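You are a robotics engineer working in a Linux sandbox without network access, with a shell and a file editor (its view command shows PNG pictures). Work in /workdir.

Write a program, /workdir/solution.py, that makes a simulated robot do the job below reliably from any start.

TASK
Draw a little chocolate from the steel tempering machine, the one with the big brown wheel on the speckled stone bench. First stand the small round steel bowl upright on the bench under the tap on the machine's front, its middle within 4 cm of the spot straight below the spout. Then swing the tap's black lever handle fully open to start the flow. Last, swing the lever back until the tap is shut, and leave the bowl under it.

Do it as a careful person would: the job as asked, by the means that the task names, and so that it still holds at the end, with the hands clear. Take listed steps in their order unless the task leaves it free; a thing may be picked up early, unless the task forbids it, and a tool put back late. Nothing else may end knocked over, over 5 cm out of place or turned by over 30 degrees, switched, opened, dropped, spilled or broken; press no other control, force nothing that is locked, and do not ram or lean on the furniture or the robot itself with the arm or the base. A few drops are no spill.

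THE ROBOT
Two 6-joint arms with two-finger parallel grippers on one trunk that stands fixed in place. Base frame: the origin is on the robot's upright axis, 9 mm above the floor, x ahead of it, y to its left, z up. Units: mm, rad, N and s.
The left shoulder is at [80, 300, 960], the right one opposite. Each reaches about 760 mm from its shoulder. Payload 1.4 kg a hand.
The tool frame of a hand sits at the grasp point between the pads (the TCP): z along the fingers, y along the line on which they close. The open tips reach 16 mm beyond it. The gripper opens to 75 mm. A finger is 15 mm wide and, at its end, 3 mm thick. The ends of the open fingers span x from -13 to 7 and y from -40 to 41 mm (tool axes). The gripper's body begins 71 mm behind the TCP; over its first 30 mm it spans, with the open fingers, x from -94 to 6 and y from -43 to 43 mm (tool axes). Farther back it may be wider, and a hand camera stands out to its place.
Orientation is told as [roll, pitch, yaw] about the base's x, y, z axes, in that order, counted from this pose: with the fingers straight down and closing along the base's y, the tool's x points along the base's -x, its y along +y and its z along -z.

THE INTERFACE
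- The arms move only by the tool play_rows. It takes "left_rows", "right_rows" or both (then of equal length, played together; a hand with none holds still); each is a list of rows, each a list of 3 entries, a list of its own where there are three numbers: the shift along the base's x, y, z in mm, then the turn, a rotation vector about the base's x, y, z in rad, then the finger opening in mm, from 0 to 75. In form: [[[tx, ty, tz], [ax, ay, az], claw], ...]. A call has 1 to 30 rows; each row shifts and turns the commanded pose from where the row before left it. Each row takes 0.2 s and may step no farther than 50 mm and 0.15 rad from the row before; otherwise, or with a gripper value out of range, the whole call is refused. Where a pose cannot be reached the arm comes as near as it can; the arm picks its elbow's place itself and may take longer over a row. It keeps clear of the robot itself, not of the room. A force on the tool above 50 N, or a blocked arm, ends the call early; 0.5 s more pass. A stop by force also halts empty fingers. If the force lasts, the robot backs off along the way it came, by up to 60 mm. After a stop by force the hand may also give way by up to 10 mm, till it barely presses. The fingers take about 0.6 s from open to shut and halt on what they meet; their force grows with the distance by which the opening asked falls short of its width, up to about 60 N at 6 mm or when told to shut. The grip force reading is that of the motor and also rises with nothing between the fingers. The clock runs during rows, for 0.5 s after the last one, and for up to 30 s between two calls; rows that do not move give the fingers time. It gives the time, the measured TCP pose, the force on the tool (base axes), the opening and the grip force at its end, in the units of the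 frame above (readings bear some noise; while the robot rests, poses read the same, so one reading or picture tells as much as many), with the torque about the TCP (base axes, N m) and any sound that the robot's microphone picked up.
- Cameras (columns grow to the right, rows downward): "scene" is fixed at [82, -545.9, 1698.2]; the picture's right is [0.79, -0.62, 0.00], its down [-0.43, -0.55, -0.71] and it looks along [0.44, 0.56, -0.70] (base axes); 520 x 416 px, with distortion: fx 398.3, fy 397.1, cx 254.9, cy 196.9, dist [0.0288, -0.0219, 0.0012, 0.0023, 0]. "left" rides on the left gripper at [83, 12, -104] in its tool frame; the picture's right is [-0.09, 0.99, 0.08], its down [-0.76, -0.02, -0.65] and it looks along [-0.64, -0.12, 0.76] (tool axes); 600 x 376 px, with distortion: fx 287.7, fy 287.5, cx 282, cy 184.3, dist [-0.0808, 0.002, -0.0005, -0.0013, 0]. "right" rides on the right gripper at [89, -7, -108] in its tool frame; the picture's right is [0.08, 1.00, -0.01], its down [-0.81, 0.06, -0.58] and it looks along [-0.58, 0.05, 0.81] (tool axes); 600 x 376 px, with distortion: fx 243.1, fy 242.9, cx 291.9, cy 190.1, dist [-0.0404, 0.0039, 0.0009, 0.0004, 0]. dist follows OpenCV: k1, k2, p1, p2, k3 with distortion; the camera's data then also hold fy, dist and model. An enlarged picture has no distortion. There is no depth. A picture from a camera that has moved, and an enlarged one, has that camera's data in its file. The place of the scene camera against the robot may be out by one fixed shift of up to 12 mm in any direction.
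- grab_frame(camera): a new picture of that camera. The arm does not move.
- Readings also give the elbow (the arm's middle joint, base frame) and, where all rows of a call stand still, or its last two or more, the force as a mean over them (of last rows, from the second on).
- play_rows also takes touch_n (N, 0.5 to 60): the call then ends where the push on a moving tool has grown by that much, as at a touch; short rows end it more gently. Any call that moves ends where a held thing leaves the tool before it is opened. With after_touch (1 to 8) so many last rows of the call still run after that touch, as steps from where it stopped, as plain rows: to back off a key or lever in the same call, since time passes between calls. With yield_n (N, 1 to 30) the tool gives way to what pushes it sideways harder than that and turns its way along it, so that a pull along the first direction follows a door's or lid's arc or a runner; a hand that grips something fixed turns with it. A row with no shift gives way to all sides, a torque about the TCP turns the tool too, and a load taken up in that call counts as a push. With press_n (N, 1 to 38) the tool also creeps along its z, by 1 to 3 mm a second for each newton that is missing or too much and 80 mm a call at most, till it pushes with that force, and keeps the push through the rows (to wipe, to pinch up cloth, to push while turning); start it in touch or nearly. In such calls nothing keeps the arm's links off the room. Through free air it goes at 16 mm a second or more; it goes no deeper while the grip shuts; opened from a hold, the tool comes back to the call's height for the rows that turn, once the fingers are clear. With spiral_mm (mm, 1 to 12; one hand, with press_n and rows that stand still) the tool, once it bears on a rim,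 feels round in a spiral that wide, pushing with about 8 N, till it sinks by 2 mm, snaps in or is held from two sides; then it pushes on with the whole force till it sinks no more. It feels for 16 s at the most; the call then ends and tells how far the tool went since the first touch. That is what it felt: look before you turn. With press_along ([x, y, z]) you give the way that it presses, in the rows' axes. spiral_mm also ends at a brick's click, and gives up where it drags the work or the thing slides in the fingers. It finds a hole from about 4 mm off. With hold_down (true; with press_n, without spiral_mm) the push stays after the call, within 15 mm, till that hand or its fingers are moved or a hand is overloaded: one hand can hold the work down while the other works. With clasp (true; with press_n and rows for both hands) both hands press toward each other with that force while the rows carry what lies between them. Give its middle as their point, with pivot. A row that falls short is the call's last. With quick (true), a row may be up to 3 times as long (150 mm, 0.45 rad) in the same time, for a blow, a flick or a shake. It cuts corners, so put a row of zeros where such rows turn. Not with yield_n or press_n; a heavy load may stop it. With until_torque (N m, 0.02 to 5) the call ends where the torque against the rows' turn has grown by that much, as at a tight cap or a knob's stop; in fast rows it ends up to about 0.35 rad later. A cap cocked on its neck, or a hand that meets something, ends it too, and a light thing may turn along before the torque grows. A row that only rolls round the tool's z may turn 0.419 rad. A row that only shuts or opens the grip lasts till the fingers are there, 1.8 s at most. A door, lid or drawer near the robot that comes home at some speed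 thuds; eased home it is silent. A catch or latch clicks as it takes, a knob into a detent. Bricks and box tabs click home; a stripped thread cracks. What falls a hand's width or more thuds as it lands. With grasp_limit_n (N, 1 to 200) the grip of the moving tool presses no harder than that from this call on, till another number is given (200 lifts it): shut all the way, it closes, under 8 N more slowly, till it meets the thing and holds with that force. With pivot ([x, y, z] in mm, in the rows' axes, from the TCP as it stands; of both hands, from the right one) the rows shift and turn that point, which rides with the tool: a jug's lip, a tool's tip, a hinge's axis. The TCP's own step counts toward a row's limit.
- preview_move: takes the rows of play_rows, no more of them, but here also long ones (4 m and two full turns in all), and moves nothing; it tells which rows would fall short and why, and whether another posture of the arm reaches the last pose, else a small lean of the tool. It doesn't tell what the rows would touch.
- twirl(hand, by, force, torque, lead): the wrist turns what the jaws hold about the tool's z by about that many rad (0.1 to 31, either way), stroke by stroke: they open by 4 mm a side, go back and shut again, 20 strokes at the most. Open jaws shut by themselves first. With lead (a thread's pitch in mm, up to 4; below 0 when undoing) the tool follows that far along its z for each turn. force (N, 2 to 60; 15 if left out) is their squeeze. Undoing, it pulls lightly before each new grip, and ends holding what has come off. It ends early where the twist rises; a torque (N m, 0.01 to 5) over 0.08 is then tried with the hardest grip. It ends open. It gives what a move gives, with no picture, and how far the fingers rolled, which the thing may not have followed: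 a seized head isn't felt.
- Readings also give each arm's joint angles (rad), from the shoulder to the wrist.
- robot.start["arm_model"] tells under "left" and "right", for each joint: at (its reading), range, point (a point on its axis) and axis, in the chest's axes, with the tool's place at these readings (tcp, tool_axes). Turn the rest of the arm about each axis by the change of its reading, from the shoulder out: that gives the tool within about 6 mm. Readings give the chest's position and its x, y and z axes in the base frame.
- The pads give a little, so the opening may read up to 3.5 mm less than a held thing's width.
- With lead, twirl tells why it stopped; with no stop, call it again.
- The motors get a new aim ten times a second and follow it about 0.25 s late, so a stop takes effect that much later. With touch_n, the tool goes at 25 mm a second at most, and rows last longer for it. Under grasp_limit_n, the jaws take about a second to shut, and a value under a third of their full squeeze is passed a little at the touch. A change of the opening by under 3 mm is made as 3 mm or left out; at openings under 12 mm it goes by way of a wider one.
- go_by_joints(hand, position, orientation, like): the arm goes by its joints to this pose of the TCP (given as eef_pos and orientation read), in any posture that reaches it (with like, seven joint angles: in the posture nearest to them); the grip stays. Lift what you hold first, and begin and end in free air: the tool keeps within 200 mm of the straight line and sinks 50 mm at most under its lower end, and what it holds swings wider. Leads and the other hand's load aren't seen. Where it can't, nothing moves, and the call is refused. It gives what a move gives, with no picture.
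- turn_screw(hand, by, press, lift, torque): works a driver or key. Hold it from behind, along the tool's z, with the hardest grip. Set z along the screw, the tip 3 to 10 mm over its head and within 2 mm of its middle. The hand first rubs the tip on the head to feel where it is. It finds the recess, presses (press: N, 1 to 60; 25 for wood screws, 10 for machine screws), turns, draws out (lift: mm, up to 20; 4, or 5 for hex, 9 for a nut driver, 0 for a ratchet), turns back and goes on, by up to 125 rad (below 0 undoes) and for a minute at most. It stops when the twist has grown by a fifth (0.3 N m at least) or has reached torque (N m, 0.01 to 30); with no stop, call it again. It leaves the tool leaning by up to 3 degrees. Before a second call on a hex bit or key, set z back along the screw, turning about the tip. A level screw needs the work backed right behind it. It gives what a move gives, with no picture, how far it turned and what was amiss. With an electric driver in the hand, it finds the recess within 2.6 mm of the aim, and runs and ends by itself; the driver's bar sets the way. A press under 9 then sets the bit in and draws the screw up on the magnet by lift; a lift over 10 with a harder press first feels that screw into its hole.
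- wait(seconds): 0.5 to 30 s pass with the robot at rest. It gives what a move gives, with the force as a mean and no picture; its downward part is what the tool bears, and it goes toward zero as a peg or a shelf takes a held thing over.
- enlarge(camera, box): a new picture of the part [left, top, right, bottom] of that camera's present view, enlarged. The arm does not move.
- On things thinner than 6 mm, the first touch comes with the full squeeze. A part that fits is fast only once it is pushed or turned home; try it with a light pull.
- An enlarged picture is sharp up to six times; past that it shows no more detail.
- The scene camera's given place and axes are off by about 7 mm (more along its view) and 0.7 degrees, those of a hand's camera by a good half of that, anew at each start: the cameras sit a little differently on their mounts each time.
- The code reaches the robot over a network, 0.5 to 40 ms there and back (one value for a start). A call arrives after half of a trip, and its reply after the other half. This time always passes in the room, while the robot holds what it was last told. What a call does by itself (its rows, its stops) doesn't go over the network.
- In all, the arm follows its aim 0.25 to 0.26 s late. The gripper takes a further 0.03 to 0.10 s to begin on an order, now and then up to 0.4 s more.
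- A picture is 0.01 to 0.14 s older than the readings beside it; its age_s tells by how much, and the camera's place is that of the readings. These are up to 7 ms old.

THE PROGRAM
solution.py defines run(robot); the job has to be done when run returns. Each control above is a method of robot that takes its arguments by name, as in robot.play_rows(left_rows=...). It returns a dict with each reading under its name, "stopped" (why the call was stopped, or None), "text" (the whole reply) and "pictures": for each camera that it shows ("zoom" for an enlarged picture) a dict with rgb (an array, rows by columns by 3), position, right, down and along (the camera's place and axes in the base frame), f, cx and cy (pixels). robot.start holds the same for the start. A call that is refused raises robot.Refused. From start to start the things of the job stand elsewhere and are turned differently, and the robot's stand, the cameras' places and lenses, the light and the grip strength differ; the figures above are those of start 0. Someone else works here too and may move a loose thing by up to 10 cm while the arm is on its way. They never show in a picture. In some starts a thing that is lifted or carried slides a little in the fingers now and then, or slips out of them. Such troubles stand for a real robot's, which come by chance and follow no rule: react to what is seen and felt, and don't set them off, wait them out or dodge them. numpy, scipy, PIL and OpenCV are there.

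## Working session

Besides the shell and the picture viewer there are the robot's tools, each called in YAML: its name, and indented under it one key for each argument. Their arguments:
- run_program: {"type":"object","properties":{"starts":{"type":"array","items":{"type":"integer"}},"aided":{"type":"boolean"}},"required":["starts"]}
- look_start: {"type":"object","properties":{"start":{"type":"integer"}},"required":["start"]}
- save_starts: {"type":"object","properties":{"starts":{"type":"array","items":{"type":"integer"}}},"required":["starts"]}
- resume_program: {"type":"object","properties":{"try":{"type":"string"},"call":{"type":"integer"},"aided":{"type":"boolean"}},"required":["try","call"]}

Start 0 reads:
t: 0.0
left_eef_pos: [396.6, 301.4, 885.5]
left_orientation: [0.005, 0.0, -0.004]
left_force: [0.2, 0.6, 0.3]
left_ft_torque: [0.04, 0.01, 0.0]
left_opening: 74.9
left_grasp_force: 0.1
left_joint angles: [-0.002, 0.464, 0.0, 1.63, 1.049, 1.576, -0.005]
left_elbow: [198.0, 299.9, 1196.0]
right_eef_pos: [306.1, -300.5, 884.4]
right_orientation: [0.007, -0.002, 0.0]
right_force: [-0.4, 0.0, 0.0]
right_ft_torque: [0.01, 0.03, -0.02]
right_opening: 74.9
right_grasp_force: 0.0
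right_joint angles: [-0.005, 0.14, 0.0, 2.066, 0.934, 1.564, -0.005]
right_elbow: [117.2, -300.0, 1221.0]
chest position: [-0.1, 0.0, 959.9]
chest axes: [[1.0, 0.0, 0.0], [0.0, 1.0, 0.0], [0.0, 0.0, 1.0]]
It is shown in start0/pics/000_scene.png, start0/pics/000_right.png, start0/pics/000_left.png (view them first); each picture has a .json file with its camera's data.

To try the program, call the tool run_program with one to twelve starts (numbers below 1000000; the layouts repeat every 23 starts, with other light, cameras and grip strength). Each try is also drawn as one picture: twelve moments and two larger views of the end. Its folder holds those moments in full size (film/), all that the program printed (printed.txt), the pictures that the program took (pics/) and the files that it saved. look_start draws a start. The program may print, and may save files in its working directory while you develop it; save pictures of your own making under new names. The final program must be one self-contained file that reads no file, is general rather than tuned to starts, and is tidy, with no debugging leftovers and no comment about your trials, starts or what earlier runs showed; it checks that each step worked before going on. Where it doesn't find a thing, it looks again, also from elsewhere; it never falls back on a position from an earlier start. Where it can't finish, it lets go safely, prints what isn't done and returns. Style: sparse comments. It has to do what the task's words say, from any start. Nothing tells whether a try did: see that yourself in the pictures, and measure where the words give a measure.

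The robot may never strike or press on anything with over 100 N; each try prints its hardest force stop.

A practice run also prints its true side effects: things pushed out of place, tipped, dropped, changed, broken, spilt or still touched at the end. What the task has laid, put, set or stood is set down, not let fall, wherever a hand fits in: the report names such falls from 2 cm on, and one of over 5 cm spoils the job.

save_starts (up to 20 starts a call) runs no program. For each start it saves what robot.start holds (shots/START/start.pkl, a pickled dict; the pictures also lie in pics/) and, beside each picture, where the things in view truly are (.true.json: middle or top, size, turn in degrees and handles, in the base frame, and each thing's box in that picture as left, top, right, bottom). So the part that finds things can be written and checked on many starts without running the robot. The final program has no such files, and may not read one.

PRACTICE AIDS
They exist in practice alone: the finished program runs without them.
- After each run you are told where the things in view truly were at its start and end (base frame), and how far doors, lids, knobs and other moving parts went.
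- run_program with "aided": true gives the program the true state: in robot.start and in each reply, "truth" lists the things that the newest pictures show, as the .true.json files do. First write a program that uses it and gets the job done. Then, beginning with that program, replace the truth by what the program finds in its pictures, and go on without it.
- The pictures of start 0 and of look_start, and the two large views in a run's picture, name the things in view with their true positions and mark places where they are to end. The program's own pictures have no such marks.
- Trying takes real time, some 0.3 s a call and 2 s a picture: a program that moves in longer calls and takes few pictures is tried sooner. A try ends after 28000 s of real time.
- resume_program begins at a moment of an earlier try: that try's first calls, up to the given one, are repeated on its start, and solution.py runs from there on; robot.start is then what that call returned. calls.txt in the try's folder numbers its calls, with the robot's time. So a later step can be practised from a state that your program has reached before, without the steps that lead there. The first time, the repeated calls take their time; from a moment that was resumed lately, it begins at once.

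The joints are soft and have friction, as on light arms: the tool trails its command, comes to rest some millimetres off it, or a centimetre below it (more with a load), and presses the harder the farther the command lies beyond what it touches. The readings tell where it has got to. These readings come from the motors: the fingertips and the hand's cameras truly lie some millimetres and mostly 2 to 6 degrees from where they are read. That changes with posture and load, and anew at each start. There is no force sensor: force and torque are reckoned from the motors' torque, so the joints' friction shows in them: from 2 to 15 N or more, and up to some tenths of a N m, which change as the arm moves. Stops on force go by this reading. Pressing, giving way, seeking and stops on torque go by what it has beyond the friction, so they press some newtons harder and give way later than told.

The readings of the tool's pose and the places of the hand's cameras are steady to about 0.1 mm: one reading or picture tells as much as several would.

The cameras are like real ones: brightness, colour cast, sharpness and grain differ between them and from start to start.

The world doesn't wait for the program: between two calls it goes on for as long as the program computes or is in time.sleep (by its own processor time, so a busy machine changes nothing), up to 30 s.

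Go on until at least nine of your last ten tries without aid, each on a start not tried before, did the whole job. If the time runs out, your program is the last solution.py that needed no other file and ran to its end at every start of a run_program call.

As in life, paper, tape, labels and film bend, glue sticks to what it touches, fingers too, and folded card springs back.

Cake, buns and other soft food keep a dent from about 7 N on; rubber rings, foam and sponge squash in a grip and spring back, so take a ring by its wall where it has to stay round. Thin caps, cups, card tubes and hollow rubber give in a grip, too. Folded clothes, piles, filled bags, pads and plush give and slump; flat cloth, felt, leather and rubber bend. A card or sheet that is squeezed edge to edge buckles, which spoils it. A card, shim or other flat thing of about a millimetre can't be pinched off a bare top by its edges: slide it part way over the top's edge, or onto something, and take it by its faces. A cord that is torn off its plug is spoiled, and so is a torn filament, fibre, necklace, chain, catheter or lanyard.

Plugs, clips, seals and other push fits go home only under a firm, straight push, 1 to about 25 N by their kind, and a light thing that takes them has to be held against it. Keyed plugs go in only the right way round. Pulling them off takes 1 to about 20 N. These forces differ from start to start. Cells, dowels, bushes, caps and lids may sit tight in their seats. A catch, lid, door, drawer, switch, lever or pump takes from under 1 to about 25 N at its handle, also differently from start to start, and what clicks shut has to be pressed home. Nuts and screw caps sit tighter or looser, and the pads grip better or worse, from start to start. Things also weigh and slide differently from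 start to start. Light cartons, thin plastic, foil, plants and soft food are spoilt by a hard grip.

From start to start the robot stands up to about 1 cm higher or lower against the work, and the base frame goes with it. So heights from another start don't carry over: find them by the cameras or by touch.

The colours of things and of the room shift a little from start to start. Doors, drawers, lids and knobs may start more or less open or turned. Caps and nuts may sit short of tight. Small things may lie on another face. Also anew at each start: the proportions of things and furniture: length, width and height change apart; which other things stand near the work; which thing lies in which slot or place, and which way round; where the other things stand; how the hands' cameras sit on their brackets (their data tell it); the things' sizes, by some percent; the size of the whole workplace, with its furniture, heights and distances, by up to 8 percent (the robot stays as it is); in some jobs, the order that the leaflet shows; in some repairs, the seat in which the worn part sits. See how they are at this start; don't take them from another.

```bash
cd /workdir; ls -laR . | head -50; cat start0/pics/*.json; nproc; python3 -c "import cv2,scipy,numpy;print(cv2.__version__,scipy.__version__,numpy.__version__)"; pip list 2>/dev/null
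```

```text
.:
total 16
drwxr-xr-x  4 agent agent 4096 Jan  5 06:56 .
drwxr-xr-x 22 root  root  4096 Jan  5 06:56 ..
drwxr-xr-x  2 agent agent 4096 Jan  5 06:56 pics
drwxr-xr-x  3 agent agent 4096 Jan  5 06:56 start0

./pics:
total 8
drwxr-xr-x 2 agent agent 4096 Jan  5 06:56 .
drwxr-xr-x 4 agent agent 4096 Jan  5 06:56 ..

./start0:
total 12
drwxr-xr-x 3 agent agent 4096 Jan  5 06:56 .
drwxr-xr-x 4 agent agent 4096 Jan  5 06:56 ..
drwxr-xr-x 2 agent agent 4096 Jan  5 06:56 pics

./start0/pics:
total 896
drwxr-xr-x 2 agent agent   4096 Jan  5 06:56 .
drwxr-xr-x 3 agent agent   4096 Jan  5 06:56 ..
-rw-r--r-- 1 agent agent    276 Jan  1  1970 000_left.json
-rw-r--r-- 1 agent agent 251329 Jan  1  1970 000_left.png
-rw-r--r-- 1 agent agent    272 Jan  1  1970 000_right.json
-rw-r--r-- 1 agent agent 261202 Jan  1  1970 000_right.png
-rw-r--r-- 1 agent agent    274 Jan  1  1970 000_scene.json
-rw-r--r-- 1 agent agent 378274 Jan  1  1970 000_scene.png
{"position": [313.7, 312.5, 988.9], "right": [0.0923, 0.9934, -0.0684], "down": [0.7623, -0.0264, 0.6467], "along": [0.6406, -0.1117, -0.7598], "f": 287.7, "cx": 282.0, "cy": 184.3, "fy": 287.5, "dist": [-0.0808, 0.002, -0.0005, -0.0013, 0], "model": "radial", "age_s": 0.076}{"position": [216.6, -308.5, 991.8], "right": [-0.078, 0.9967, 0.0202], "down": [0.8081, 0.0514, 0.5868], "along": [0.5838, 0.0621, -0.8094], "f": 243.1, "cx": 291.9, "cy": 190.1, "fy": 242.9, "dist": [-0.0404, 0.0039, 0.0009, 0.0004, 0], "model": "radial", "age_s": 0.09}{"position": [82.0, -545.9, 1698.2], "right": [0.7875, -0.6163, 0.0], "down": [-0.4311, -0.5509, -0.7146], "along": [0.4404, 0.5627, -0.6995], "f": 398.3, "cx": 254.9, "cy": 196.9, "fy": 397.1, "dist": [0.0288, -0.0219, 0.0012, 0.0023, 0], "model": "radial", "age_s": 0.085}2
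4.12.0 1.16.1 2.3.5
```

View /workdir/start0/pics/000_scene.png

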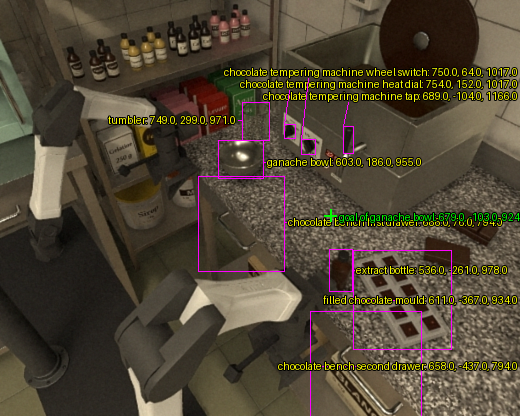

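View /workdir/start0/pics/000_right.png

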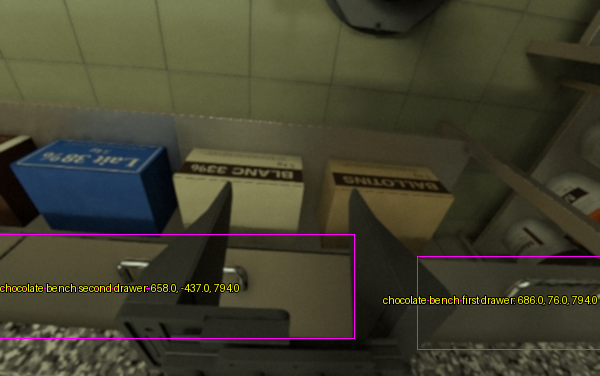

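View /workdir/start0/pics/000_left.png

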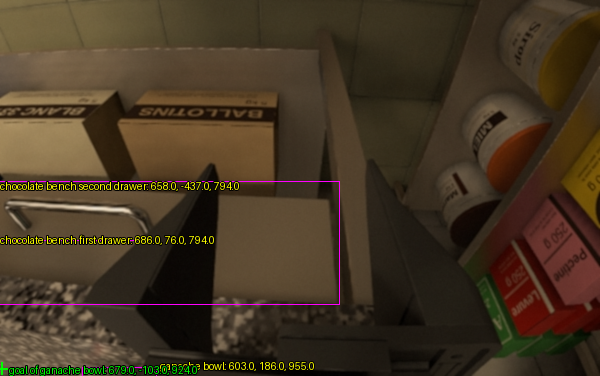

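save_starts:
  starts: [0,1,2,3,4,5,6,7,8,9,10,11,12,13,14,15,16,17,18,19]

```text
shots/0: start.pkl, pics/000_scene.true.json, pics/000_right.true.json, pics/000_left.true.json
shots/1: start.pkl, pics/000_scene.true.json, pics/000_right.true.json, pics/000_left.true.json
shots/2: start.pkl, 
shots/3: start.pkl, pics/000_scene.true.json, pics/000_right.true.json, pics/000_left.true.json
shots/4: start.pkl, pics/000_scene.true.json, pics/000_right.true.json, pics/000_left.true.json
shots/5: start.pkl, pics/000_scene.true.json, pics/000_right.true.json, pics/000_left.true.json
shots/6: start.pkl, 
shots/7: start.pkl, 
shots/8: start.pkl, pics/000_scene.true.json, pics/000_right.true.json, pics/000_left.true.json
shots/9: start.pkl, pics/000_scene.true.json, pics/000_right.true.json, pics/000_left.true.json
shots/10: start.pkl, pics/000_scene.true.json, pics/000_right.true.json, pics/000_left.true.json
shots/11: start.pkl, pics/000_scene.true.json, pics/000_right.true.json, pics/000_left.true.json
shots/12: start.pkl, pics/000_scene.true.json, pics/000_right.true.json, pics/000_left.true.json
shots/13: start.pkl, pics/000_scene.true.json, pics/000_right.true.json, pics/000_left.true.json
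shots/14: start.pkl, pics/000_scene.true.json, pics/000_right.true.json, pics/000_left.true.json
shots/15: start.pkl, pics/000_scene.true.json, pics/000_right.true.json, pics/000_left.true.json
shots/16: start.pkl, pics/000_scene.true.json, pics/000_right.true.json, pics/000_left.true.json
shots/17: start.pkl, pics/000_scene.true.json, pics/000_right.true.json, pics/000_left.true.json
shots/18: start.pkl, pics/000_scene.true.json, pics/000_right.true.json, pics/000_left.true.json
shots/19: start.pkl, pics/000_scene.true.json, pics/000_right.true.json, pics/000_left.true.json
```

look_start:
  start: 1

```text
t: 0.0
left_eef_pos: [305.5, 298.0, 884.7]
left_orientation: [-0.005, 0.0, -0.01]
left_force: [0.0, 0.1, -0.5]
left_ft_torque: [-0.01, 0.01, -0.02]
left_opening: 75.0
left_grasp_force: 0.1
left_joint angles: [0.005, 0.138, 0.0, 2.065, 0.939, 1.566, -0.005]
left_elbow: [115.9, 299.8, 1221.1]
right_eef_pos: [397.7, -300.3, 883.9]
right_orientation: [-0.012, -0.004, 0.012]
right_force: [0.6, 0.3, 0.0]
right_ft_torque: [0.0, -0.02, 0.01]
right_opening: 75.0
right_grasp_force: 0.0
right_joint angles: [0.007, 0.468, 0.0, 1.63, 1.042, 1.583, -0.005]
right_elbow: [199.0, -299.0, 1196.0]
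chest position: [-0.1, 0.1, 960.1]
chest axes: [[1.0, 0.0, 0.0], [0.0, 1.0, 0.0], [0.0, 0.0, 1.0]]
pictures: runs/002_start1/pics/000_scene.png, runs/002_start1/pics/000_right.png, runs/002_start1/pics/000_left.png
```

```bash
cd /workdir; ls -R shots/0 shots/2; cat shots/0/pics/000_scene.true.json; python3 -c "
import pickle
d=pickle.load(open('shots/0/start.pkl','rb'))
for k,v in d.items():
    if k=='pictures':
        for c,p in v.items(): print(c,{a:(b if a!='rgb' else b.shape) for a,b in p.items()})
    else: print(k,v)
d=pickle.load(open('shots/2/start.pkl','rb'))
print(d.keys()); print(d['text'])
"
```

```text
shots/0:
pics
start.pkl

shots/0/pics:
000_left.json
000_left.png
000_left.true.json
000_right.json
000_right.png
000_right.true.json
000_scene.json
000_scene.png
000_scene.true.json

shots/2:
pics
start.pkl

shots/2/pics:
000_left.json
000_left.png
000_right.json
000_right.png
000_scene.json
000_scene.png
{"time_s": 0.0, "things": [{"name": "ganache bowl", "centre": [603.0, 186.0, 955.0], "size": [124.0, 124.0, 63.0], "yaw": 77.0, "tilt": 0, "foot_top_z": [924.0, 986.0], "box": [218, 140, 263, 178]}, {"name": "spot under the chocolate tap", "top": [679.0, -103.0, 924.0], "size": [104.0, 104.0], "yaw": -93.0}, {"name": "chocolate tempering machine tap", "centre": [689.0, -104.0, 1166.0], "handles": [[689.0, -104.0, 1172.0]], "moves": "turns", "axis": [-0.05, -1.0, 0.0], "pivot": [689.0, -104.0, 1128.0], "now": 0.0, "shut_open": [0.0, 50.0], "box": [343, 126, 353, 153]}, {"name": "extract bottle", "centre": [536.0, -261.0, 978.0], "size": [43.0, 43.0, 109.0], "yaw": 116.0, "tilt": 0, "foot_top_z": [924.0, 1032.0], "box": [329, 249, 352, 291]}, {"name": "filled chocolate mould", "centre": [611.0, -367.0, 934.0], "size": [207.0, 104.0, 21.0], "yaw": 68.0, "tilt":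 0, "foot_top_z": [924.0, 944.0], "box": [353, 250, 451, 349]}, {"name": "tumbler", "centre": [749.0, 299.0, 971.0], "size": [83.0, 81.0, 95.0], "yaw": -176.0, "tilt": 0, "foot_top_z": [924.0, 1019.0], "box": [242, 102, 269, 140]}, {"name": "chocolate bench first drawer", "centre": [686.0, 76.0, 794.0], "handles": [[486.0, 86.0, 813.0]], "moves": "slides", "axis": [-1.0, 0.05, 0.0], "now": 0.0, "shut_open": [0.0, 365.0], "box": [198, 176, 284, 271]}, {"name": "chocolate bench second drawer", "centre": [658.0, -437.0, 794.0], "handles": [[458.0, -426.0, 813.0]], "moves": "slides", "axis": [-1.0, 0.05, 0.0], "now": 0.0, "shut_open": [0.0, 365.0], "box": [310, 311, 421, 419]}, {"name": "chocolate tempering machine heat dial", "centre": [754.0, 152.0, 1017.0], "handles": [[746.0, 153.0, 1017.0]], "moves": "turns", "axis": [1.0, -0.05, 0.0], "pivot": [765.0, 152.0, 1017.0], "now": 60.0, "shut_open": [0.0, 120.0], "box": [284, 124, 295, 138]}, {"name": "chocolate tempering machine wheel switch", "centre": [750.0, 64.0, 1017.0], "handles": [[742.0, 65.0, 1017.0]], "moves": "turns", "axis": [1.0, -0.05, 0.0], "pivot": [760.0, 64.0, 1017.0], "now": 0.0, "shut_open": [0.0, 90.0], "box": [301, 139, 315, 154]}]}stopped None
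text t: 0.0
left_eef_pos: [396.6, 301.4, 885.5]
left_orientation: [0.005, 0.0, -0.004]
left_force: [0.2, 0.6, 0.3]
left_ft_torque: [0.04, 0.01, 0.0]
left_opening: 74.9
left_grasp_force: 0.1
left_joint angles: [-0.002, 0.464, 0.0, 1.63, 1.049, 1.576, -0.005]
left_elbow: [198.0, 299.9, 1196.0]
right_eef_pos: [306.1, -300.5, 884.4]
right_orientation: [0.007, -0.002, 0.0]
right_force: [-0.4, 0.0, 0.0]
right_ft_torque: [0.01, 0.03, -0.02]
right_opening: 74.9
right_grasp_force: 0.0
right_joint angles: [-0.005, 0.14, 0.0, 2.066, 0.934, 1.564, -0.005]
right_elbow: [117.2, -300.0, 1221.0]
chest position: [-0.1, 0.0, 959.9]
chest axes: [[1.0, 0.0, 0.0], [0.0, 1.0, 0.0], [0.0, 0.0, 1.0]]
t 0.0
left_eef_pos [396.6, 301.4, 885.5]
left_orientation [0.005, 0.0, -0.004]
left_force [0.2, 0.6, 0.3]
left_ft_torque [0.04, 0.01, 0.0]
left_opening 74.9
left_grasp_force 0.1
left_joint angles [-0.002, 0.464, 0.0, 1.63, 1.049, 1.576, -0.005]
left_elbow [198.0, 299.9, 1196.0]
right_eef_pos [306.1, -300.5, 884.4]
right_orientation [0.007, -0.002, 0.0]
right_force [-0.4, 0.0, 0.0]
right_ft_torque [0.01, 0.03, -0.02]
right_opening 74.9
right_grasp_force 0.0
right_joint angles [-0.005, 0.14, 0.0, 2.066, 0.934, 1.564, -0.005]
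right_elbow [117.2, -300.0, 1221.0]
chest position [-0.1, 0.0, 959.9]
chest axes [[1.0, 0.0, 0.0], [0.0, 1.0, 0.0], [0.0, 0.0, 1.0]]
scene {'position': array([  82. , -545.9, 1698.2]), 'right': array([ 0.7875, -0.6163,  0.    ]), 'down': array([-0.4311, -0.5509, -0.7146]), 'along': array([ 0.4404,  0.5627, -0.6995]), 'f': 398.3, 'cx': 254.9, 'cy': 196.9, 'fy': 397.1, 'dist': array([ 0.0288, -0.0219,  0.0012,  0.0023,  0.    ]), 'model': 'radial', 'age_s': 0.085, 'rgb': (416, 520, 3)}
right {'position': array([ 216.6, -308.5,  991.8]), 'right': array([-0.078 ,  0.9967,  0.0202]), 'down': array([0.8081, 0.0514, 0.5868]), 'along': array([ 0.5838,  0.0621, -0.8094]), 'f': 243.1, 'cx': 291.9, 'cy': 190.1, 'fy': 242.9, 'dist': array([-0.0404,  0.0039,  0.0009,  0.0004,  0.    ]), 'model': 'radial', 'age_s': 0.09, 'rgb': (376, 600, 3)}
left {'position': array([313.7, 312.5, 988.9]), 'right': array([ 0.0923,  0.9934, -0.0684]), 'down': array([ 0.7623, -0.0264,  0.6467]), 'along': array([ 0.6406, -0.1117, -0.7598]), 'f': 287.7, 'cx': 282.0, 'cy': 184.3, 'fy': 287.5, 'dist': array([-0.0808,  0.002 , -0.0005, -0.0013,  0.    ]), 'model': 'radial', 'age_s': 0.076, 'rgb': (376, 600, 3)}
arm_model {'left': {'at': [-0.00105, 0.46443, 0.0, 1.62944, 1.04807, 1.57638, -0.00524], 'range': [[-2.58309, 3.01942], [-1.53589, 2.05949], [0.0, 0.0], [0.03491, 3.05433], [-1.53589, 1.53589], [0.03491, 3.10669], [-2.05949, 2.05949]], 'point': [[60.0, 300.0, -40.9], [80.0, 300.0, 0.0], [80.0, 300.0, 0.0], [198.2, 300.1, 236.0], [440.5, 300.4, 165.7], [479.9, 300.4, 91.6], [440.4, 300.6, 56.4]], 'axis': [[0.0, 0.0, -1.0], [-0.001, 1.0, 0.0], [0.0, 0.0, 0.0], [-0.001, 1.0, 0.0], [-0.001, 1.0, 0.0], [1.0, 0.001, -0.0003], [0.0003, -0.0056, 1.0]], 'slides': [False, False, False, False, False, False, False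], 'tcp': [396.4, 301.5, -74.6], 'tool_axes': [[-1.0, 0.0042, 0.0003], [0.0042, 1.0, 0.0056], [-0.0003, 0.0056, -1.0]]}, 'right': {'at': [-0.00559, 0.13893, 0.0, 2.06612, 0.93445, 1.56434, -0.00576], 'range': [[-2.58309, 3.01942], [-1.53589, 2.05949], [0.0, 0.0], [0.03491, 3.05433], [-1.53589, 1.53589], [0.03491, 3.10669], [-2.05949, 2.05949]], 'point': [[60.0, -300.0, -40.9], [80.0, -300.1, 0.0], [80.0, -300.1, 0.0], [116.5, -300.3, 261.5], [349.4, -301.6, 164.6], [389.1, -301.8, 90.7], [349.7, -301.4, 55.3]], 'axis': [[0.0, 0.0, 1.0], [0.0055, 1.0, 0.0], [0.0, 0.0, 0.0], [0.0055, 1.0, 0.0], [0.0055, 1.0, 0.0], [-1.0, 0.0055, -0.0022], [0.0022, 0.0064, -1.0]], 'slides': [False, False, False, False, False, False, False], 'tcp': [306.0, -300.5, -75.8], 'tool_axes': [[-1.0, -0.0002, -0.0022], [-0.0002, 1.0, 0.0064], [0.0022, 0.0064, -1.0]]}}
dict_keys(['stopped', 'text', 't', 'left_eef_pos', 'left_orientation', 'left_force', 'left_ft_torque', 'left_opening', 'left_grasp_force', 'left_joint angles', 'left_elbow', 'right_eef_pos', 'right_orientation', 'right_force', 'right_ft_torque', 'right_opening', 'right_grasp_force', 'right_joint angles', 'right_elbow', 'chest position', 'chest axes', 'pictures', 'arm_model'])
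t: 0.0
left_eef_pos: [398.1, 301.7, 885.3]
left_orientation: [0.005, -0.007, -0.002]
left_force: [-0.5, 0.5, 0.9]
left_ft_torque: [-0.01, -0.02, 0.02]
left_opening: 74.9
left_grasp_force: 0.1
left_joint angles: [-0.002, 0.464, 0.0, 1.628, 1.042, 1.576, -0.003]
left_elbow: [198.1, 299.9, 1195.9]
right_eef_pos: [393.6, -300.5, 884.0]
right_orientation: [0.007, 0.014, 0.0]
right_force: [-0.4, -0.3, 0.8]
right_ft_torque: [-0.01, 0.02, 0.01]
right_opening: 74.9
right_grasp_force: 0.1
right_joint angles: [-0.003, 0.469, 0.0, 1.63, 1.056, 1.564, -0.003]
right_elbow: [199.0, -299.9, 1195.0]
chest position: [-0.2, -0.1, 959.8]
chest axes: [[1.0, 0.0, 0.0], [0.0, 1.0, 0.0], [0.0, 0.0, 1.0]]
```

View /workdir/runs/002_start1/pics/000_scene.png

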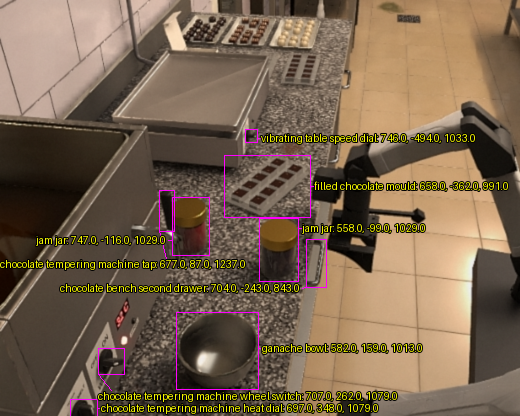

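```bash
cd /workdir; mkdir -p tmp; cat > tmp/mont.py <<'E'
import pickle,cv2,numpy as np,json,os,sys
ims=[]
for s in range(20):
    d=pickle.load(open(f'shots/{s}/start.pkl','rb'))
    p=d['pictures']['scene']
    im=p['rgb'][:,:,::-1].copy()
    print(s,im.shape,p['position'],p['along'],p['f'],[ (d['pictures'][h]['rgb'].shape[:2],d['pictures'][h]['f']) for h in ('left','right')], d['left_eef_pos'],d['right_eef_pos'])
    f=f'shots/{s}/pics/000_scene.true.json'
    if os.path.exists(f):
        for t in json.load(open(f))['things']:
            if 'drawer' in t['name']: continue
            print('    ',t['name'],t.get('centre',t.get('top')),t.get('size'),t.get('yaw'),t.get('tilt'),t.get('handles'),t.get('pivot'),t.get('axis'),t.get('now'),t.get('shut_open'))
    im=cv2.resize(im,(520,416))
    cv2.putText(im,str(s),(5,25),0,0.9,(0,255,255),2)
    ims.append(im)
for k in range(0,20,6):
    g=ims[k:k+6]
    while len(g)<6:g.append(np.zeros_like(ims[0]))
    cv2.imwrite(f'tmp/m{k//6}.png',np.vstack([np.hstack(g[:3]),np.hstack(g[3:])]))
E
python3 tmp/mont.py
```

```text
0 (416, 520, 3) [  82.  -545.9 1698.2] [ 0.4404  0.5627 -0.6995] 398.3 [((376, 600), 287.7), ((376, 600), 243.1)] [396.6, 301.4, 885.5] [306.1, -300.5, 884.4]
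     ganache bowl [603.0, 186.0, 955.0] [124.0, 124.0, 63.0] 77.0 0 None None None None None
     spot under the chocolate tap [679.0, -103.0, 924.0] [104.0, 104.0] -93.0 None None None None None None
     chocolate tempering machine tap [689.0, -104.0, 1166.0] None None None [[689.0, -104.0, 1172.0]] [689.0, -104.0, 1128.0] [-0.05, -1.0, 0.0] 0.0 [0.0, 50.0]
     extract bottle [536.0, -261.0, 978.0] [43.0, 43.0, 109.0] 116.0 0 None None None None None
     filled chocolate mould [611.0, -367.0, 934.0] [207.0, 104.0, 21.0] 68.0 0 None None None None None
     tumbler [749.0, 299.0, 971.0] [83.0, 81.0, 95.0] -176.0 0 None None None None None
     chocolate tempering machine heat dial [754.0, 152.0, 1017.0] None None None [[746.0, 153.0, 1017.0]] [765.0, 152.0, 1017.0] [1.0, -0.05, 0.0] 60.0 [0.0, 120.0]
     chocolate tempering machine wheel switch [750.0, 64.0, 1017.0] None None None [[742.0, 65.0, 1017.0]] [760.0, 64.0, 1017.0] [1.0, -0.05, 0.0] 0.0 [0.0, 90.0]
1 (416, 520, 3) [ 330.1  694.9 1749.1] [ 0.2336 -0.7588 -0.608 ] 571.4 [((376, 600), 240.4), ((376, 600), 274.3)] [305.5, 298.0, 884.7] [397.7, -300.3, 883.9]
     ganache bowl [582.0, 159.0, 1013.0] [123.0, 123.0, 66.0] 88.0 0 None None None None None
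     chocolate tempering machine tap [677.0, 87.0, 1237.0] None None None [[677.0, 87.0, 1243.0]] [677.0, 87.0, 1196.0] [0.12, -0.99, 0.0] 0.0 [0.0, 50.0]
     filled chocolate mould [658.0, -362.0, 991.0] [206.0, 103.0, 22.0] 73.0 0 None None None None None
     jam jar [558.0, -99.0, 1029.0] [72.0, 72.0, 99.0] 68.0 0 None None None None None
     jam jar [747.0, -116.0, 1029.0] [72.0, 72.0, 99.0] 127.0 0 None None None None None
     vibrating table speed dial [746.0, -494.0, 1033.0] None None None [[739.0, -495.0, 1033.0]] [757.0, -493.0, 1033.0] [0.99, 0.12, 0.0] 0.0 [0.0, 120.0]
     chocolate tempering machine heat dial [697.0, 348.0, 1079.0] None None None [[689.0, 348.0, 1079.0]] [707.0, 350.0, 1079.0] [0.99, 0.12, 0.0] 60.0 [0.0, 120.0]
     chocolate tempering machine wheel switch [707.0, 262.0, 1079.0] None None None [[699.0, 261.0, 1079.0]] [718.0, 263.0, 1079.0] [0.99, 0.12, 0.0] -0.0 [0.0, 90.0]
2 (416, 520, 3) [ 498.8 -513.9 1679.7] [ 0.0703  0.6545 -0.7528] 568.8 [((376, 600), 220.3), ((376, 600), 245.2)] [398.1, 301.7, 885.3] [393.6, -300.5, 884.0]
3 (416, 520, 3) [ -79.2  741.4 1981.4] [ 0.3523 -0.3179 -0.8802] 574.5 [((376, 600), 227.0), ((376, 600), 220.3)] [384.2, 224.6, 894.8] [397.5, -298.0, 884.1]
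     ganache bowl [184.0, 625.0, 967.0] [116.0, 116.0, 63.0] 150.0 0 None None None None None
     spot under the chocolate tap [376.0, 581.0, 936.0] [97.0, 97.0] -40.0 None None None None None None
     chocolate tempering machine tap [382.0, 588.0, 1178.0] None None None [[382.0, 588.0, 1184.0]] [382.0, 588.0, 1140.0] [0.77, -0.64, 0.0] 0.0 [0.0, 50.0]
     filled chocolate mould [602.0, 339.0, 946.0] [194.0, 97.0, 21.0] 150.0 0 None None None None None
     couverture block [642.0, 533.0, 950.0] [95.0, 57.0, 29.0] 173.0 0 None None None None None
     vibrating table speed dial [805.0, 234.0, 985.0] None None None [[801.0, 228.0, 985.0]] [812.0, 242.0, 985.0] [0.64, 0.77, 0.0] 0.0 [0.0, 120.0]
4 (416, 520, 3) [ -26.1  469.4 1808.2] [ 0.5399 -0.4819 -0.6902] 370.7 [((376, 600), 285.7), ((376, 600), 257.8)] [306.8, 298.3, 885.1] [306.3, -297.6, 884.3]
     ganache bowl [559.0, 253.0, 1040.0] [129.0, 129.0, 68.0] 67.0 0 None None None None None
     spot under the chocolate tap [627.0, -51.0, 1006.0] [107.0, 107.0] -93.0 None None None None None None
     chocolate tempering machine tap [637.0, -52.0, 1268.0] None None None [[637.0, -52.0, 1275.0]] [637.0, -52.0, 1227.0] [-0.06, -1.0, 0.0] 0.0 [0.0, 50.0]
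     filled chocolate mould [555.0, -333.0, 1017.0] [214.0, 107.0, 22.0] 73.0 0 None None None None None
     extract bottle [607.0, 99.0, 1066.0] [38.0, 38.0, 120.0] -63.0 0 None None None None None
5 (416, 520, 3) [-114.1 -540.3 2210. ] [ 0.4423  0.2837 -0.8508] 568.8 [((376, 600), 207.4), ((376, 600), 253.8)] [396.0, 300.6, 888.1] [299.1, -244.2, 884.0]
     ganache bowl [541.0, -286.0, 980.0] [123.0, 123.0, 64.0] 53.0 0 None None None None None
     spot under the chocolate tap [537.0, -426.0, 948.0] [103.0, 103.0] -130.0 None None None None None None
     chocolate tempering machine tap [545.0, -432.0, 1196.0] None None None [[545.0, -432.0, 1202.0]] [545.0, -432.0, 1157.0] [-0.64, -0.77, 0.0] 0.0 [0.0, 50.0]
     chocolate tempering machine wheel switch [692.0, -334.0, 1043.0] None None None [[686.0, -329.0, 1043.0]] [701.0, -341.0, 1043.0] [0.77, -0.64, 0.0] 0.0 [0.0, 90.0]
     ice cream churn door [482.0, 647.0, 1146.0] None None None [[576.0, 492.0, 1146.0]] [306.0, 777.0, 984.0] [0.0, 0.0, -1.0] 0.0 [0.0, 110.0]
6 (416, 520, 3) [-247.6 -723.6 2212.7] [ 0.4626  0.3955 -0.7934] 580.2 [((376, 600), 227.9), ((376, 600), 237.4)] [307.1, 302.1, 1033.7] [237.7, -462.1, 1034.1]
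7 (416, 520, 3) [ 648.9  652.7 1455.2] [-0.1451 -0.7756 -0.6143] 437.3 [((376, 600), 240.7), ((376, 600), 247.6)] [394.0, 303.3, 890.3] [396.2, -300.5, 884.2]
8 (416, 520, 3) [ 118.8 -752.5 1921. ] [ 0.3181  0.594  -0.7389] 557.6 [((376, 600), 259.6), ((376, 600), 252.1)] [397.0, 302.1, 885.8] [398.0, -302.7, 884.0]
     ganache bowl [620.0, 228.0, 898.0] [111.0, 111.0, 58.0] 103.0 0 None None None None None
     spot under the chocolate tap [694.0, -88.0, 869.0] [93.0, 93.0] -89.0 None None None None None None
     chocolate tempering machine tap [704.0, -88.0, 1093.0] None None None [[704.0, -88.0, 1099.0]] [704.0, -88.0, 1058.0] [0.01, -1.0, 0.0] 0.0 [0.0, 50.0]
     filled chocolate mould [656.0, -258.0, 878.0] [185.0, 93.0, 19.0] 35.0 0 None None None None None
     extract bottle [568.0, 71.0, 924.0] [35.0, 35.0, 110.0] 35.0 0 None None None None None
     chocolate tempering machine heat dial [746.0, 144.0, 955.0] None None None [[739.0, 144.0, 955.0]] [756.0, 144.0, 955.0] [1.0, 0.01, 0.0] 60.0 [0.0, 120.0]
     extract bottle [467.0, 717.0, 972.0] [35.0, 35.0, 110.0] 9.0 0 None None None None None
     chocolate tempering machine wheel switch [747.0, 65.0, 955.0] None None None [[740.0, 65.0, 955.0]] [757.0, 65.0, 955.0] [1.0, 0.01, 0.0] 0.0 [0.0, 90.0]
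     vibrating table speed dial [711.0, -616.0, 915.0] None None None [[704.0, -616.0, 915.0]] [720.0, -616.0, 915.0] [1.0, 0.01, 0.0] 0.0 [0.0, 120.0]
9 (416, 520, 3) [ 674.5 -689.5 1512.1] [-0.1733  0.8385 -0.5165] 568.8 [((376, 600), 265.9), ((376, 600), 280.6)] [396.2, 297.2, 884.8] [396.5, -300.3, 884.2]
     ganache bowl [579.0, 95.0, 885.0] [114.0, 114.0, 57.0] 98.0 0 None None None None None
     spot under the chocolate tap [661.0, -22.0, 857.0] [95.0, 95.0] -85.0 None None None None None None
     chocolate tempering machine tap [671.0, -21.0, 1079.0] None None None [[671.0, -21.0, 1085.0]] [671.0, -21.0, 1044.0] [0.09, -1.0, 0.0] 0.0 [0.0, 50.0]
     topping jar [597.0, 318.0, 933.0] [69.0, 69.0, 152.0] 20.0 0 None None None None None
     filled chocolate mould [644.0, -395.0, 866.0] [190.0, 95.0, 19.0] 100.0 0 None None None None None
     chocolate tempering machine heat dial [695.0, 220.0, 942.0] None None None [[688.0, 219.0, 942.0]] [705.0, 221.0, 942.0] [1.0, 0.09, 0.0] 60.0 [0.0, 120.0]
     chocolate tempering machine wheel switch [703.0, 140.0, 942.0] None None None [[696.0, 139.0, 942.0]] [713.0, 140.0, 942.0] [1.0, 0.09, 0.0] 0.0 [0.0, 90.0]
     vibrating table speed dial [721.0, -561.0, 902.0] None None None [[714.0, -562.0, 902.0]] [731.0, -560.0, 902.0] [1.0, 0.09, 0.0] 0.0 [0.0, 120.0]
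     couverture block [828.0, -230.0, 870.0] [102.0, 61.0, 28.0] 134.0 0 None None None None None
10 (416, 520, 3) [   7.7 -776.9 1885. ] [ 0.361   0.6359 -0.6822] 580.2 [((376, 600), 233.0), ((376, 600), 244.8)] [397.3, 303.2, 885.3] [396.5, -297.4, 884.1]
     ganache bowl [565.0, 278.0, 930.0] [114.0, 114.0, 60.0] 108.0 0 None None None None None
     spot under the chocolate tap [651.0, -48.0, 900.0] [95.0, 95.0] -89.0 None None None None None None
     chocolate tempering machine tap [661.0, -48.0, 1132.0] None None None [[661.0, -48.0, 1138.0]] [661.0, -48.0, 1095.0] [0.02, -1.0, 0.0] 0.0 [0.0, 50.0]
     filled chocolate mould [614.0, -226.0, 910.0] [190.0, 95.0, 20.0] 56.0 0 None None None None None
     chocolate tempering machine heat dial [704.0, 190.0, 989.0] None None None [[696.0, 190.0, 989.0]] [713.0, 190.0, 989.0] [1.0, 0.02, 0.0] 60.0 [0.0, 120.0]
     chocolate tempering machine wheel switch [705.0, 109.0, 989.0] None None None [[698.0, 109.0, 989.0]] [715.0, 109.0, 989.0] [1.0, 0.02, 0.0] 0.0 [0.0, 90.0]
     vibrating table speed dial [669.0, -588.0, 947.0] None None None [[663.0, -589.0, 947.0]] [680.0, -588.0, 947.0] [1.0, 0.02, 0.0] 0.0 [0.0, 120.0]
     nougat box [792.0, 334.0, 979.0] [95.0, 52.0, 159.0] 116.0 0 None None None None None
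     couverture block [807.0, -244.0, 914.0] [91.0, 54.0, 28.0] 119.0 0 None None None None None
11 (416, 520, 3) [ 197.5 -664.  1584.8] [ 0.3149  0.7426 -0.5911] 387.5 [((376, 600), 212.5), ((376, 600), 225.4)] [305.4, 297.6, 884.9] [396.7, -300.2, 884.6]
     ganache bowl [579.0, 186.0, 930.0] [128.0, 128.0, 60.0] 91.0 0 None None None None None
     spot under the chocolate tap [674.0, 36.0, 900.0] [107.0, 107.0] -86.0 None None None None None None
     chocolate tempering machine tap [685.0, 37.0, 1133.0] None None None [[685.0, 37.0, 1139.0]] [685.0, 37.0, 1096.0] [0.06, -1.0, 0.0] 0.0 [0.0, 50.0]
     extract bottle [508.0, 352.0, 957.0] [39.0, 39.0, 113.0] 166.0 0 None None None None None
     filled chocolate mould [657.0, -389.0, 910.0] [214.0, 107.0, 20.0] 85.0 0 None None None None None
     tea caddy [735.0, -171.0, 975.0] [98.0, 98.0, 149.0] 165.0 0 None None None None None
     chocolate tempering machine heat dial [721.0, 307.0, 990.0] None None None [[713.0, 306.0, 990.0]] [732.0, 307.0, 990.0] [1.0, 0.06, 0.0] 60.0 [0.0, 120.0]
     chocolate tempering machine wheel switch [727.0, 216.0, 990.0] None None None [[719.0, 216.0, 990.0]] [738.0, 217.0, 990.0] [1.0, 0.06, 0.0] 0.0 [0.0, 90.0]
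12 (416, 520, 3) [  93.3 -812.4 1787.7] [ 0.3879  0.5884 -0.7095] 510.3 [((376, 600), 220.1), ((376, 600), 247.9)] [304.9, 297.7, 1033.1] [237.4, -461.7, 1034.4]
     ganache bowl [592.0, -150.0, 988.0] [124.0, 124.0, 65.0] 53.0 0 None None None None None
     spot under the chocolate tap [560.0, -339.0, 956.0] [103.0, 103.0] -128.0 None None None None None None
     chocolate tempering machine tap [568.0, -346.0, 1206.0] None None None [[568.0, -346.0, 1212.0]] [568.0, -346.0, 1166.0] [-0.62, -0.78, 0.0] 0.0 [0.0, 50.0]
     filled chocolate mould [291.0, -596.0, 966.0] [206.0, 103.0, 21.0] 75.0 0 None None None None None
     drink bottle [499.0, -519.0, 1055.0] [60.0, 57.0, 199.0] 123.0 0 None None None None None
     couverture block [504.0, -664.0, 970.0] [96.0, 57.0, 28.0] 4.0 0 None None None None None
     couverture block [552.0, -755.0, 970.0] [96.0, 57.0, 28.0] 12.0 0 None None None None None
13 (416, 520, 3) [  -6.5  759.7 1887.1] [ 0.3985 -0.6238 -0.6724] 577.2 [((376, 600), 279.5), ((376, 600), 207.1)] [398.0, 303.3, 885.6] [397.3, -297.6, 884.3]
     ganache bowl [594.0, 47.0, 927.0] [127.0, 127.0, 61.0] 83.0 0 None None None None None
     spot under the chocolate tap [687.0, -26.0, 897.0] [106.0, 106.0] -93.0 None None None None None None
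     chocolate tempering machine tap [698.0, -26.0, 1131.0] None None None [[698.0, -26.0, 1137.0]] [698.0, -26.0, 1094.0] [-0.04, -1.0, 0.0] 0.0 [0.0, 50.0]
     extract bottle [541.0, -176.0, 953.0] [41.0, 41.0, 113.0] -146.0 0 None None None None None
     filled chocolate mould [605.0, -502.0, 907.0] [211.0, 106.0, 20.0] 55.0 0 None None None None None
     drink bottle [703.0, 206.0, 990.0] [61.0, 58.0, 186.0] -155.0 0 None None None None None
     jam jar [736.0, -272.0, 942.0] [74.0, 74.0, 90.0] -33.0 0 None None None None None
     chocolate tempering machine heat dial [762.0, 235.0, 987.0] None None None [[754.0, 236.0, 987.0]] [773.0, 235.0, 987.0] [1.0, -0.04, 0.0] 60.0 [0.0, 120.0]
     chocolate tempering machine wheel switch [758.0, 146.0, 987.0] None None None [[750.0, 146.0, 987.0]] [769.0, 145.0, 987.0] [1.0, -0.04, 0.0] -0.0 [0.0, 90.0]
     vibrating table speed dial [671.0, -628.0, 945.0] None None None [[663.0, -628.0, 945.0]] [682.0, -629.0, 945.0] [1.0, -0.04, 0.0] -0.0 [0.0, 120.0]
     couverture block [840.0, -345.0, 910.0] [112.0, 67.0, 27.0] 53.0 0 None None None None None
14 (416, 520, 3) [ 171.4 -333.7 1701. ] [ 0.4571  0.4512 -0.7665] 557.6 [((376, 600), 279.2), ((376, 600), 237.4)] [397.8, 299.5, 885.0] [396.5, -303.0, 884.3]
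     ganache bowl [610.0, 33.0, 842.0] [115.0, 115.0, 55.0] 80.0 0 None None None None None
     spot under the chocolate tap [663.0, -102.0, 815.0] [96.0, 96.0] -95.0 None None None None None None
     chocolate tempering machine tap [673.0, -103.0, 1028.0] None None None [[673.0, -103.0, 1034.0]] [673.0, -103.0, 994.0] [-0.08, -1.0, 0.0] 0.0 [0.0, 50.0]
     extract bottle [539.0, -238.0, 862.0] [38.0, 38.0, 95.0] -33.0 0 None None None None None
     filled chocolate mould [582.0, -466.0, 824.0] [192.0, 96.0, 18.0] 30.0 0 None None None None None
     extract bottle [669.0, -300.0, 862.0] [38.0, 38.0, 95.0] -17.0 0 None None None None None
     couverture block [761.0, -347.0, 827.0] [100.0, 60.0, 24.0] 86.0 0 None None None None None
     chocolate tempering machine heat dial [740.0, 133.0, 897.0] None None None [[732.0, 133.0, 897.0]] [750.0, 132.0, 897.0] [1.0, -0.08, 0.0] 60.0 [0.0, 120.0]
     chocolate tempering machine wheel switch [733.0, 51.0, 897.0] None None None [[726.0, 52.0, 897.0]] [743.0, 51.0, 897.0] [1.0, -0.08, 0.0] -0.0 [0.0, 90.0]
     vibrating table speed dial [628.0, -649.0, 858.0] None None None [[621.0, -648.0, 858.0]] [639.0, -649.0, 858.0] [1.0, -0.08, 0.0] -0.0 [0.0, 120.0]
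15 (416, 520, 3) [ 134.2  595.5 2101.9] [ 0.3055 -0.4797 -0.8225] 546.4 [((376, 600), 203.9), ((376, 600), 239.2)] [398.0, 299.8, 884.9] [397.6, -297.6, 884.3]
     ganache bowl [658.0, 118.0, 934.0] [113.0, 113.0, 60.0] 97.0 0 None None None None None
     spot under the chocolate tap [703.0, -88.0, 904.0] [94.0, 94.0] -89.0 None None None None None None
     chocolate tempering machine tap [713.0, -88.0, 1137.0] None None None [[713.0, -88.0, 1143.0]] [713.0, -88.0, 1100.0] [0.02, -1.0, 0.0] 0.0 [0.0, 50.0]
     drink bottle [611.0, -300.0, 997.0] [54.0, 52.0, 185.0] -42.0 0 None None None None None
     filled chocolate mould [685.0, -376.0, 914.0] [188.0, 94.0, 20.0] 46.0 0 None None None None None
     chocolate tempering machine heat dial [756.0, 147.0, 994.0] None None None [[748.0, 147.0, 994.0]] [765.0, 147.0, 994.0] [1.0, 0.02, 0.0] 60.0 [0.0, 120.0]
     chocolate tempering machine wheel switch [757.0, 67.0, 994.0] None None None [[750.0, 67.0, 994.0]] [766.0, 67.0, 994.0] [1.0, 0.02, 0.0] 0.0 [0.0, 90.0]
16 (416, 520, 3) [  60.3 -741.4 1672.1] [ 0.4616  0.6663 -0.5856] 541.7 [((376, 600), 281.7), ((376, 600), 209.4)] [307.7, 243.4, 1033.4] [397.1, -298.9, 1035.8]
     ganache bowl [666.0, -165.0, 999.0] [124.0, 124.0, 65.0] 63.0 0 None None None None None
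     spot under the chocolate tap [542.0, -360.0, 967.0] [104.0, 104.0] -129.0 None None None None None None
     chocolate tempering machine tap [550.0, -366.0, 1219.0] None None None [[550.0, -366.0, 1226.0]] [550.0, -366.0, 1180.0] [-0.63, -0.77, 0.0] 0.0 [0.0, 50.0]
     drink bottle [294.0, -458.0, 1067.0] [60.0, 57.0, 201.0] 89.0 0 None None None None None
     chocolate tempering machine wheel switch [698.0, -266.0, 1064.0] None None None [[692.0, -261.0, 1064.0]] [706.0, -273.0, 1064.0] [0.77, -0.63, 0.0] 0.0 [0.0, 90.0]
     filled chocolate mould [348.0, -606.0, 977.0] [207.0, 104.0, 22.0] 28.0 0 None None None None None
     chocolate tempering machine heat dial [754.0, -198.0, 1064.0] None None None [[747.0, -193.0, 1064.0]] [762.0, -205.0, 1064.0] [0.77, -0.63, 0.0] 60.0 [0.0, 120.0]
17 (416, 520, 3) [ 981.4 -183.4 1781.7] [-0.591   0.5326 -0.6058] 580.2 [((376, 600), 251.4), ((376, 600), 210.4)] [85.6, 636.4, 986.3] [397.6, -297.8, 884.2]
     ganache bowl [188.0, 603.0, 938.0] [116.0, 116.0, 61.0] 139.0 0 None None None None None
     spot under the chocolate tap [482.0, 439.0, 908.0] [97.0, 97.0] -41.0 None None None None None None
     chocolate tempering machine tap [488.0, 446.0, 1144.0] None None None [[488.0, 446.0, 1150.0]] [488.0, 446.0, 1107.0] [0.76, -0.65, 0.0] 0.0 [0.0, 50.0]
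     chocolate tempering machine heat dial [336.0, 640.0, 999.0] None None None [[331.0, 634.0, 999.0]] [343.0, 647.0, 999.0] [0.65, 0.76, 0.0] 60.0 [0.0, 120.0]
     drink bottle [285.0, 472.0, 1002.0] [56.0, 53.0, 187.0] 93.0 0 None None None None None
     fruit puree tub [291.0, 802.0, 963.0] [95.0, 95.0, 111.0] 41.0 0 None None None None None
     chocolate tempering machine wheel switch [399.0, 586.0, 999.0] None None None [[394.0, 581.0, 999.0]] [405.0, 594.0, 999.0] [0.65, 0.76, 0.0] 0.0 [0.0, 90.0]
     extract bottle [-215.0, 902.0, 1011.0] [35.0, 35.0, 106.0] -14.0 0 None None None None None
     extract bottle [-154.0, 1008.0, 1011.0] [35.0, 35.0, 106.0] 81.0 0 None None None None None
     extract bottle [-300.0, 863.0, 1011.0] [35.0, 35.0, 106.0] 59.0 0 None None None None None
18 (416, 520, 3) [ 802.  -360.4 1801.9] [-0.3724  0.6683 -0.644 ] 563.2 [((376, 600), 234.6), ((376, 600), 208.8)] [157.9, 537.8, 980.9] [397.6, -300.0, 884.6]
     ganache bowl [443.0, 402.0, 905.0] [125.0, 125.0, 58.0] 151.0 0 None None None None None
     spot under the chocolate tap [554.0, 403.0, 876.0] [104.0, 104.0] -47.0 None None None None None None
     chocolate tempering machine tap [562.0, 410.0, 1102.0] None None None [[562.0, 410.0, 1107.0]] [562.0, 410.0, 1066.0] [0.68, -0.73, 0.0] 0.0 [0.0, 50.0]
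     milk carton [352.0, 609.0, 997.0] [72.0, 72.0, 242.0] -1.0 0 None None None None None
     lid [352.0, 609.0, 1116.0] [28.0, 28.0, 11.0] -1.0 0 None None None None None
     chocolate tempering machine heat dial [422.0, 635.0, 963.0] None None None [[416.0, 630.0, 963.0]] [430.0, 643.0, 963.0] [0.73, 0.68, 0.0] 60.0 [0.0, 120.0]
     chocolate tempering machine wheel switch [483.0, 571.0, 963.0] None None None [[477.0, 565.0, 963.0]] [490.0, 578.0, 963.0] [0.73, 0.68, 0.0] -0.0 [0.0, 90.0]
19 (416, 520, 3) [ 675.1 -479.5 1812.2] [-0.1429  0.6038 -0.7842] 563.2 [((376, 600), 217.2), ((376, 600), 244.3)] [398.3, 297.8, 884.8] [396.7, -299.9, 884.3]
     ganache bowl [581.0, 303.0, 911.0] [113.0, 113.0, 59.0] 109.0 0 None None None None None
     spot under the chocolate tap [690.0, -14.0, 882.0] [94.0, 94.0] -85.0 None None None None None None
     chocolate tempering machine tap [699.0, -13.0, 1109.0] None None None [[699.0, -13.0, 1115.0]] [699.0, -13.0, 1073.0] [0.1, -1.0, 0.0] 0.0 [0.0, 50.0]
     filled chocolate mould [666.0, -183.0, 891.0] [189.0, 94.0, 19.0] 77.0 0 None None None None None
     chocolate tempering machine heat dial [724.0, 226.0, 969.0] None None None [[716.0, 225.0, 969.0]] [733.0, 227.0, 969.0] [1.0, 0.1, 0.0] 60.0 [0.0, 120.0]
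     spice jar [738.0, 397.0, 930.0] [62.0, 62.0, 97.0] 26.0 0 None None None None None
     chocolate tempering machine wheel switch [731.0, 146.0, 969.0] None None None [[724.0, 145.0, 969.0]] [741.0, 147.0, 969.0] [1.0, 0.1, 0.0] -0.0 [0.0, 90.0]
     vibrating table speed dial [750.0, -550.0, 928.0] None None None [[743.0, -550.0, 928.0]] [760.0, -549.0, 928.0] [1.0, 0.1, 0.0] 0.0 [0.0, 120.0]
```

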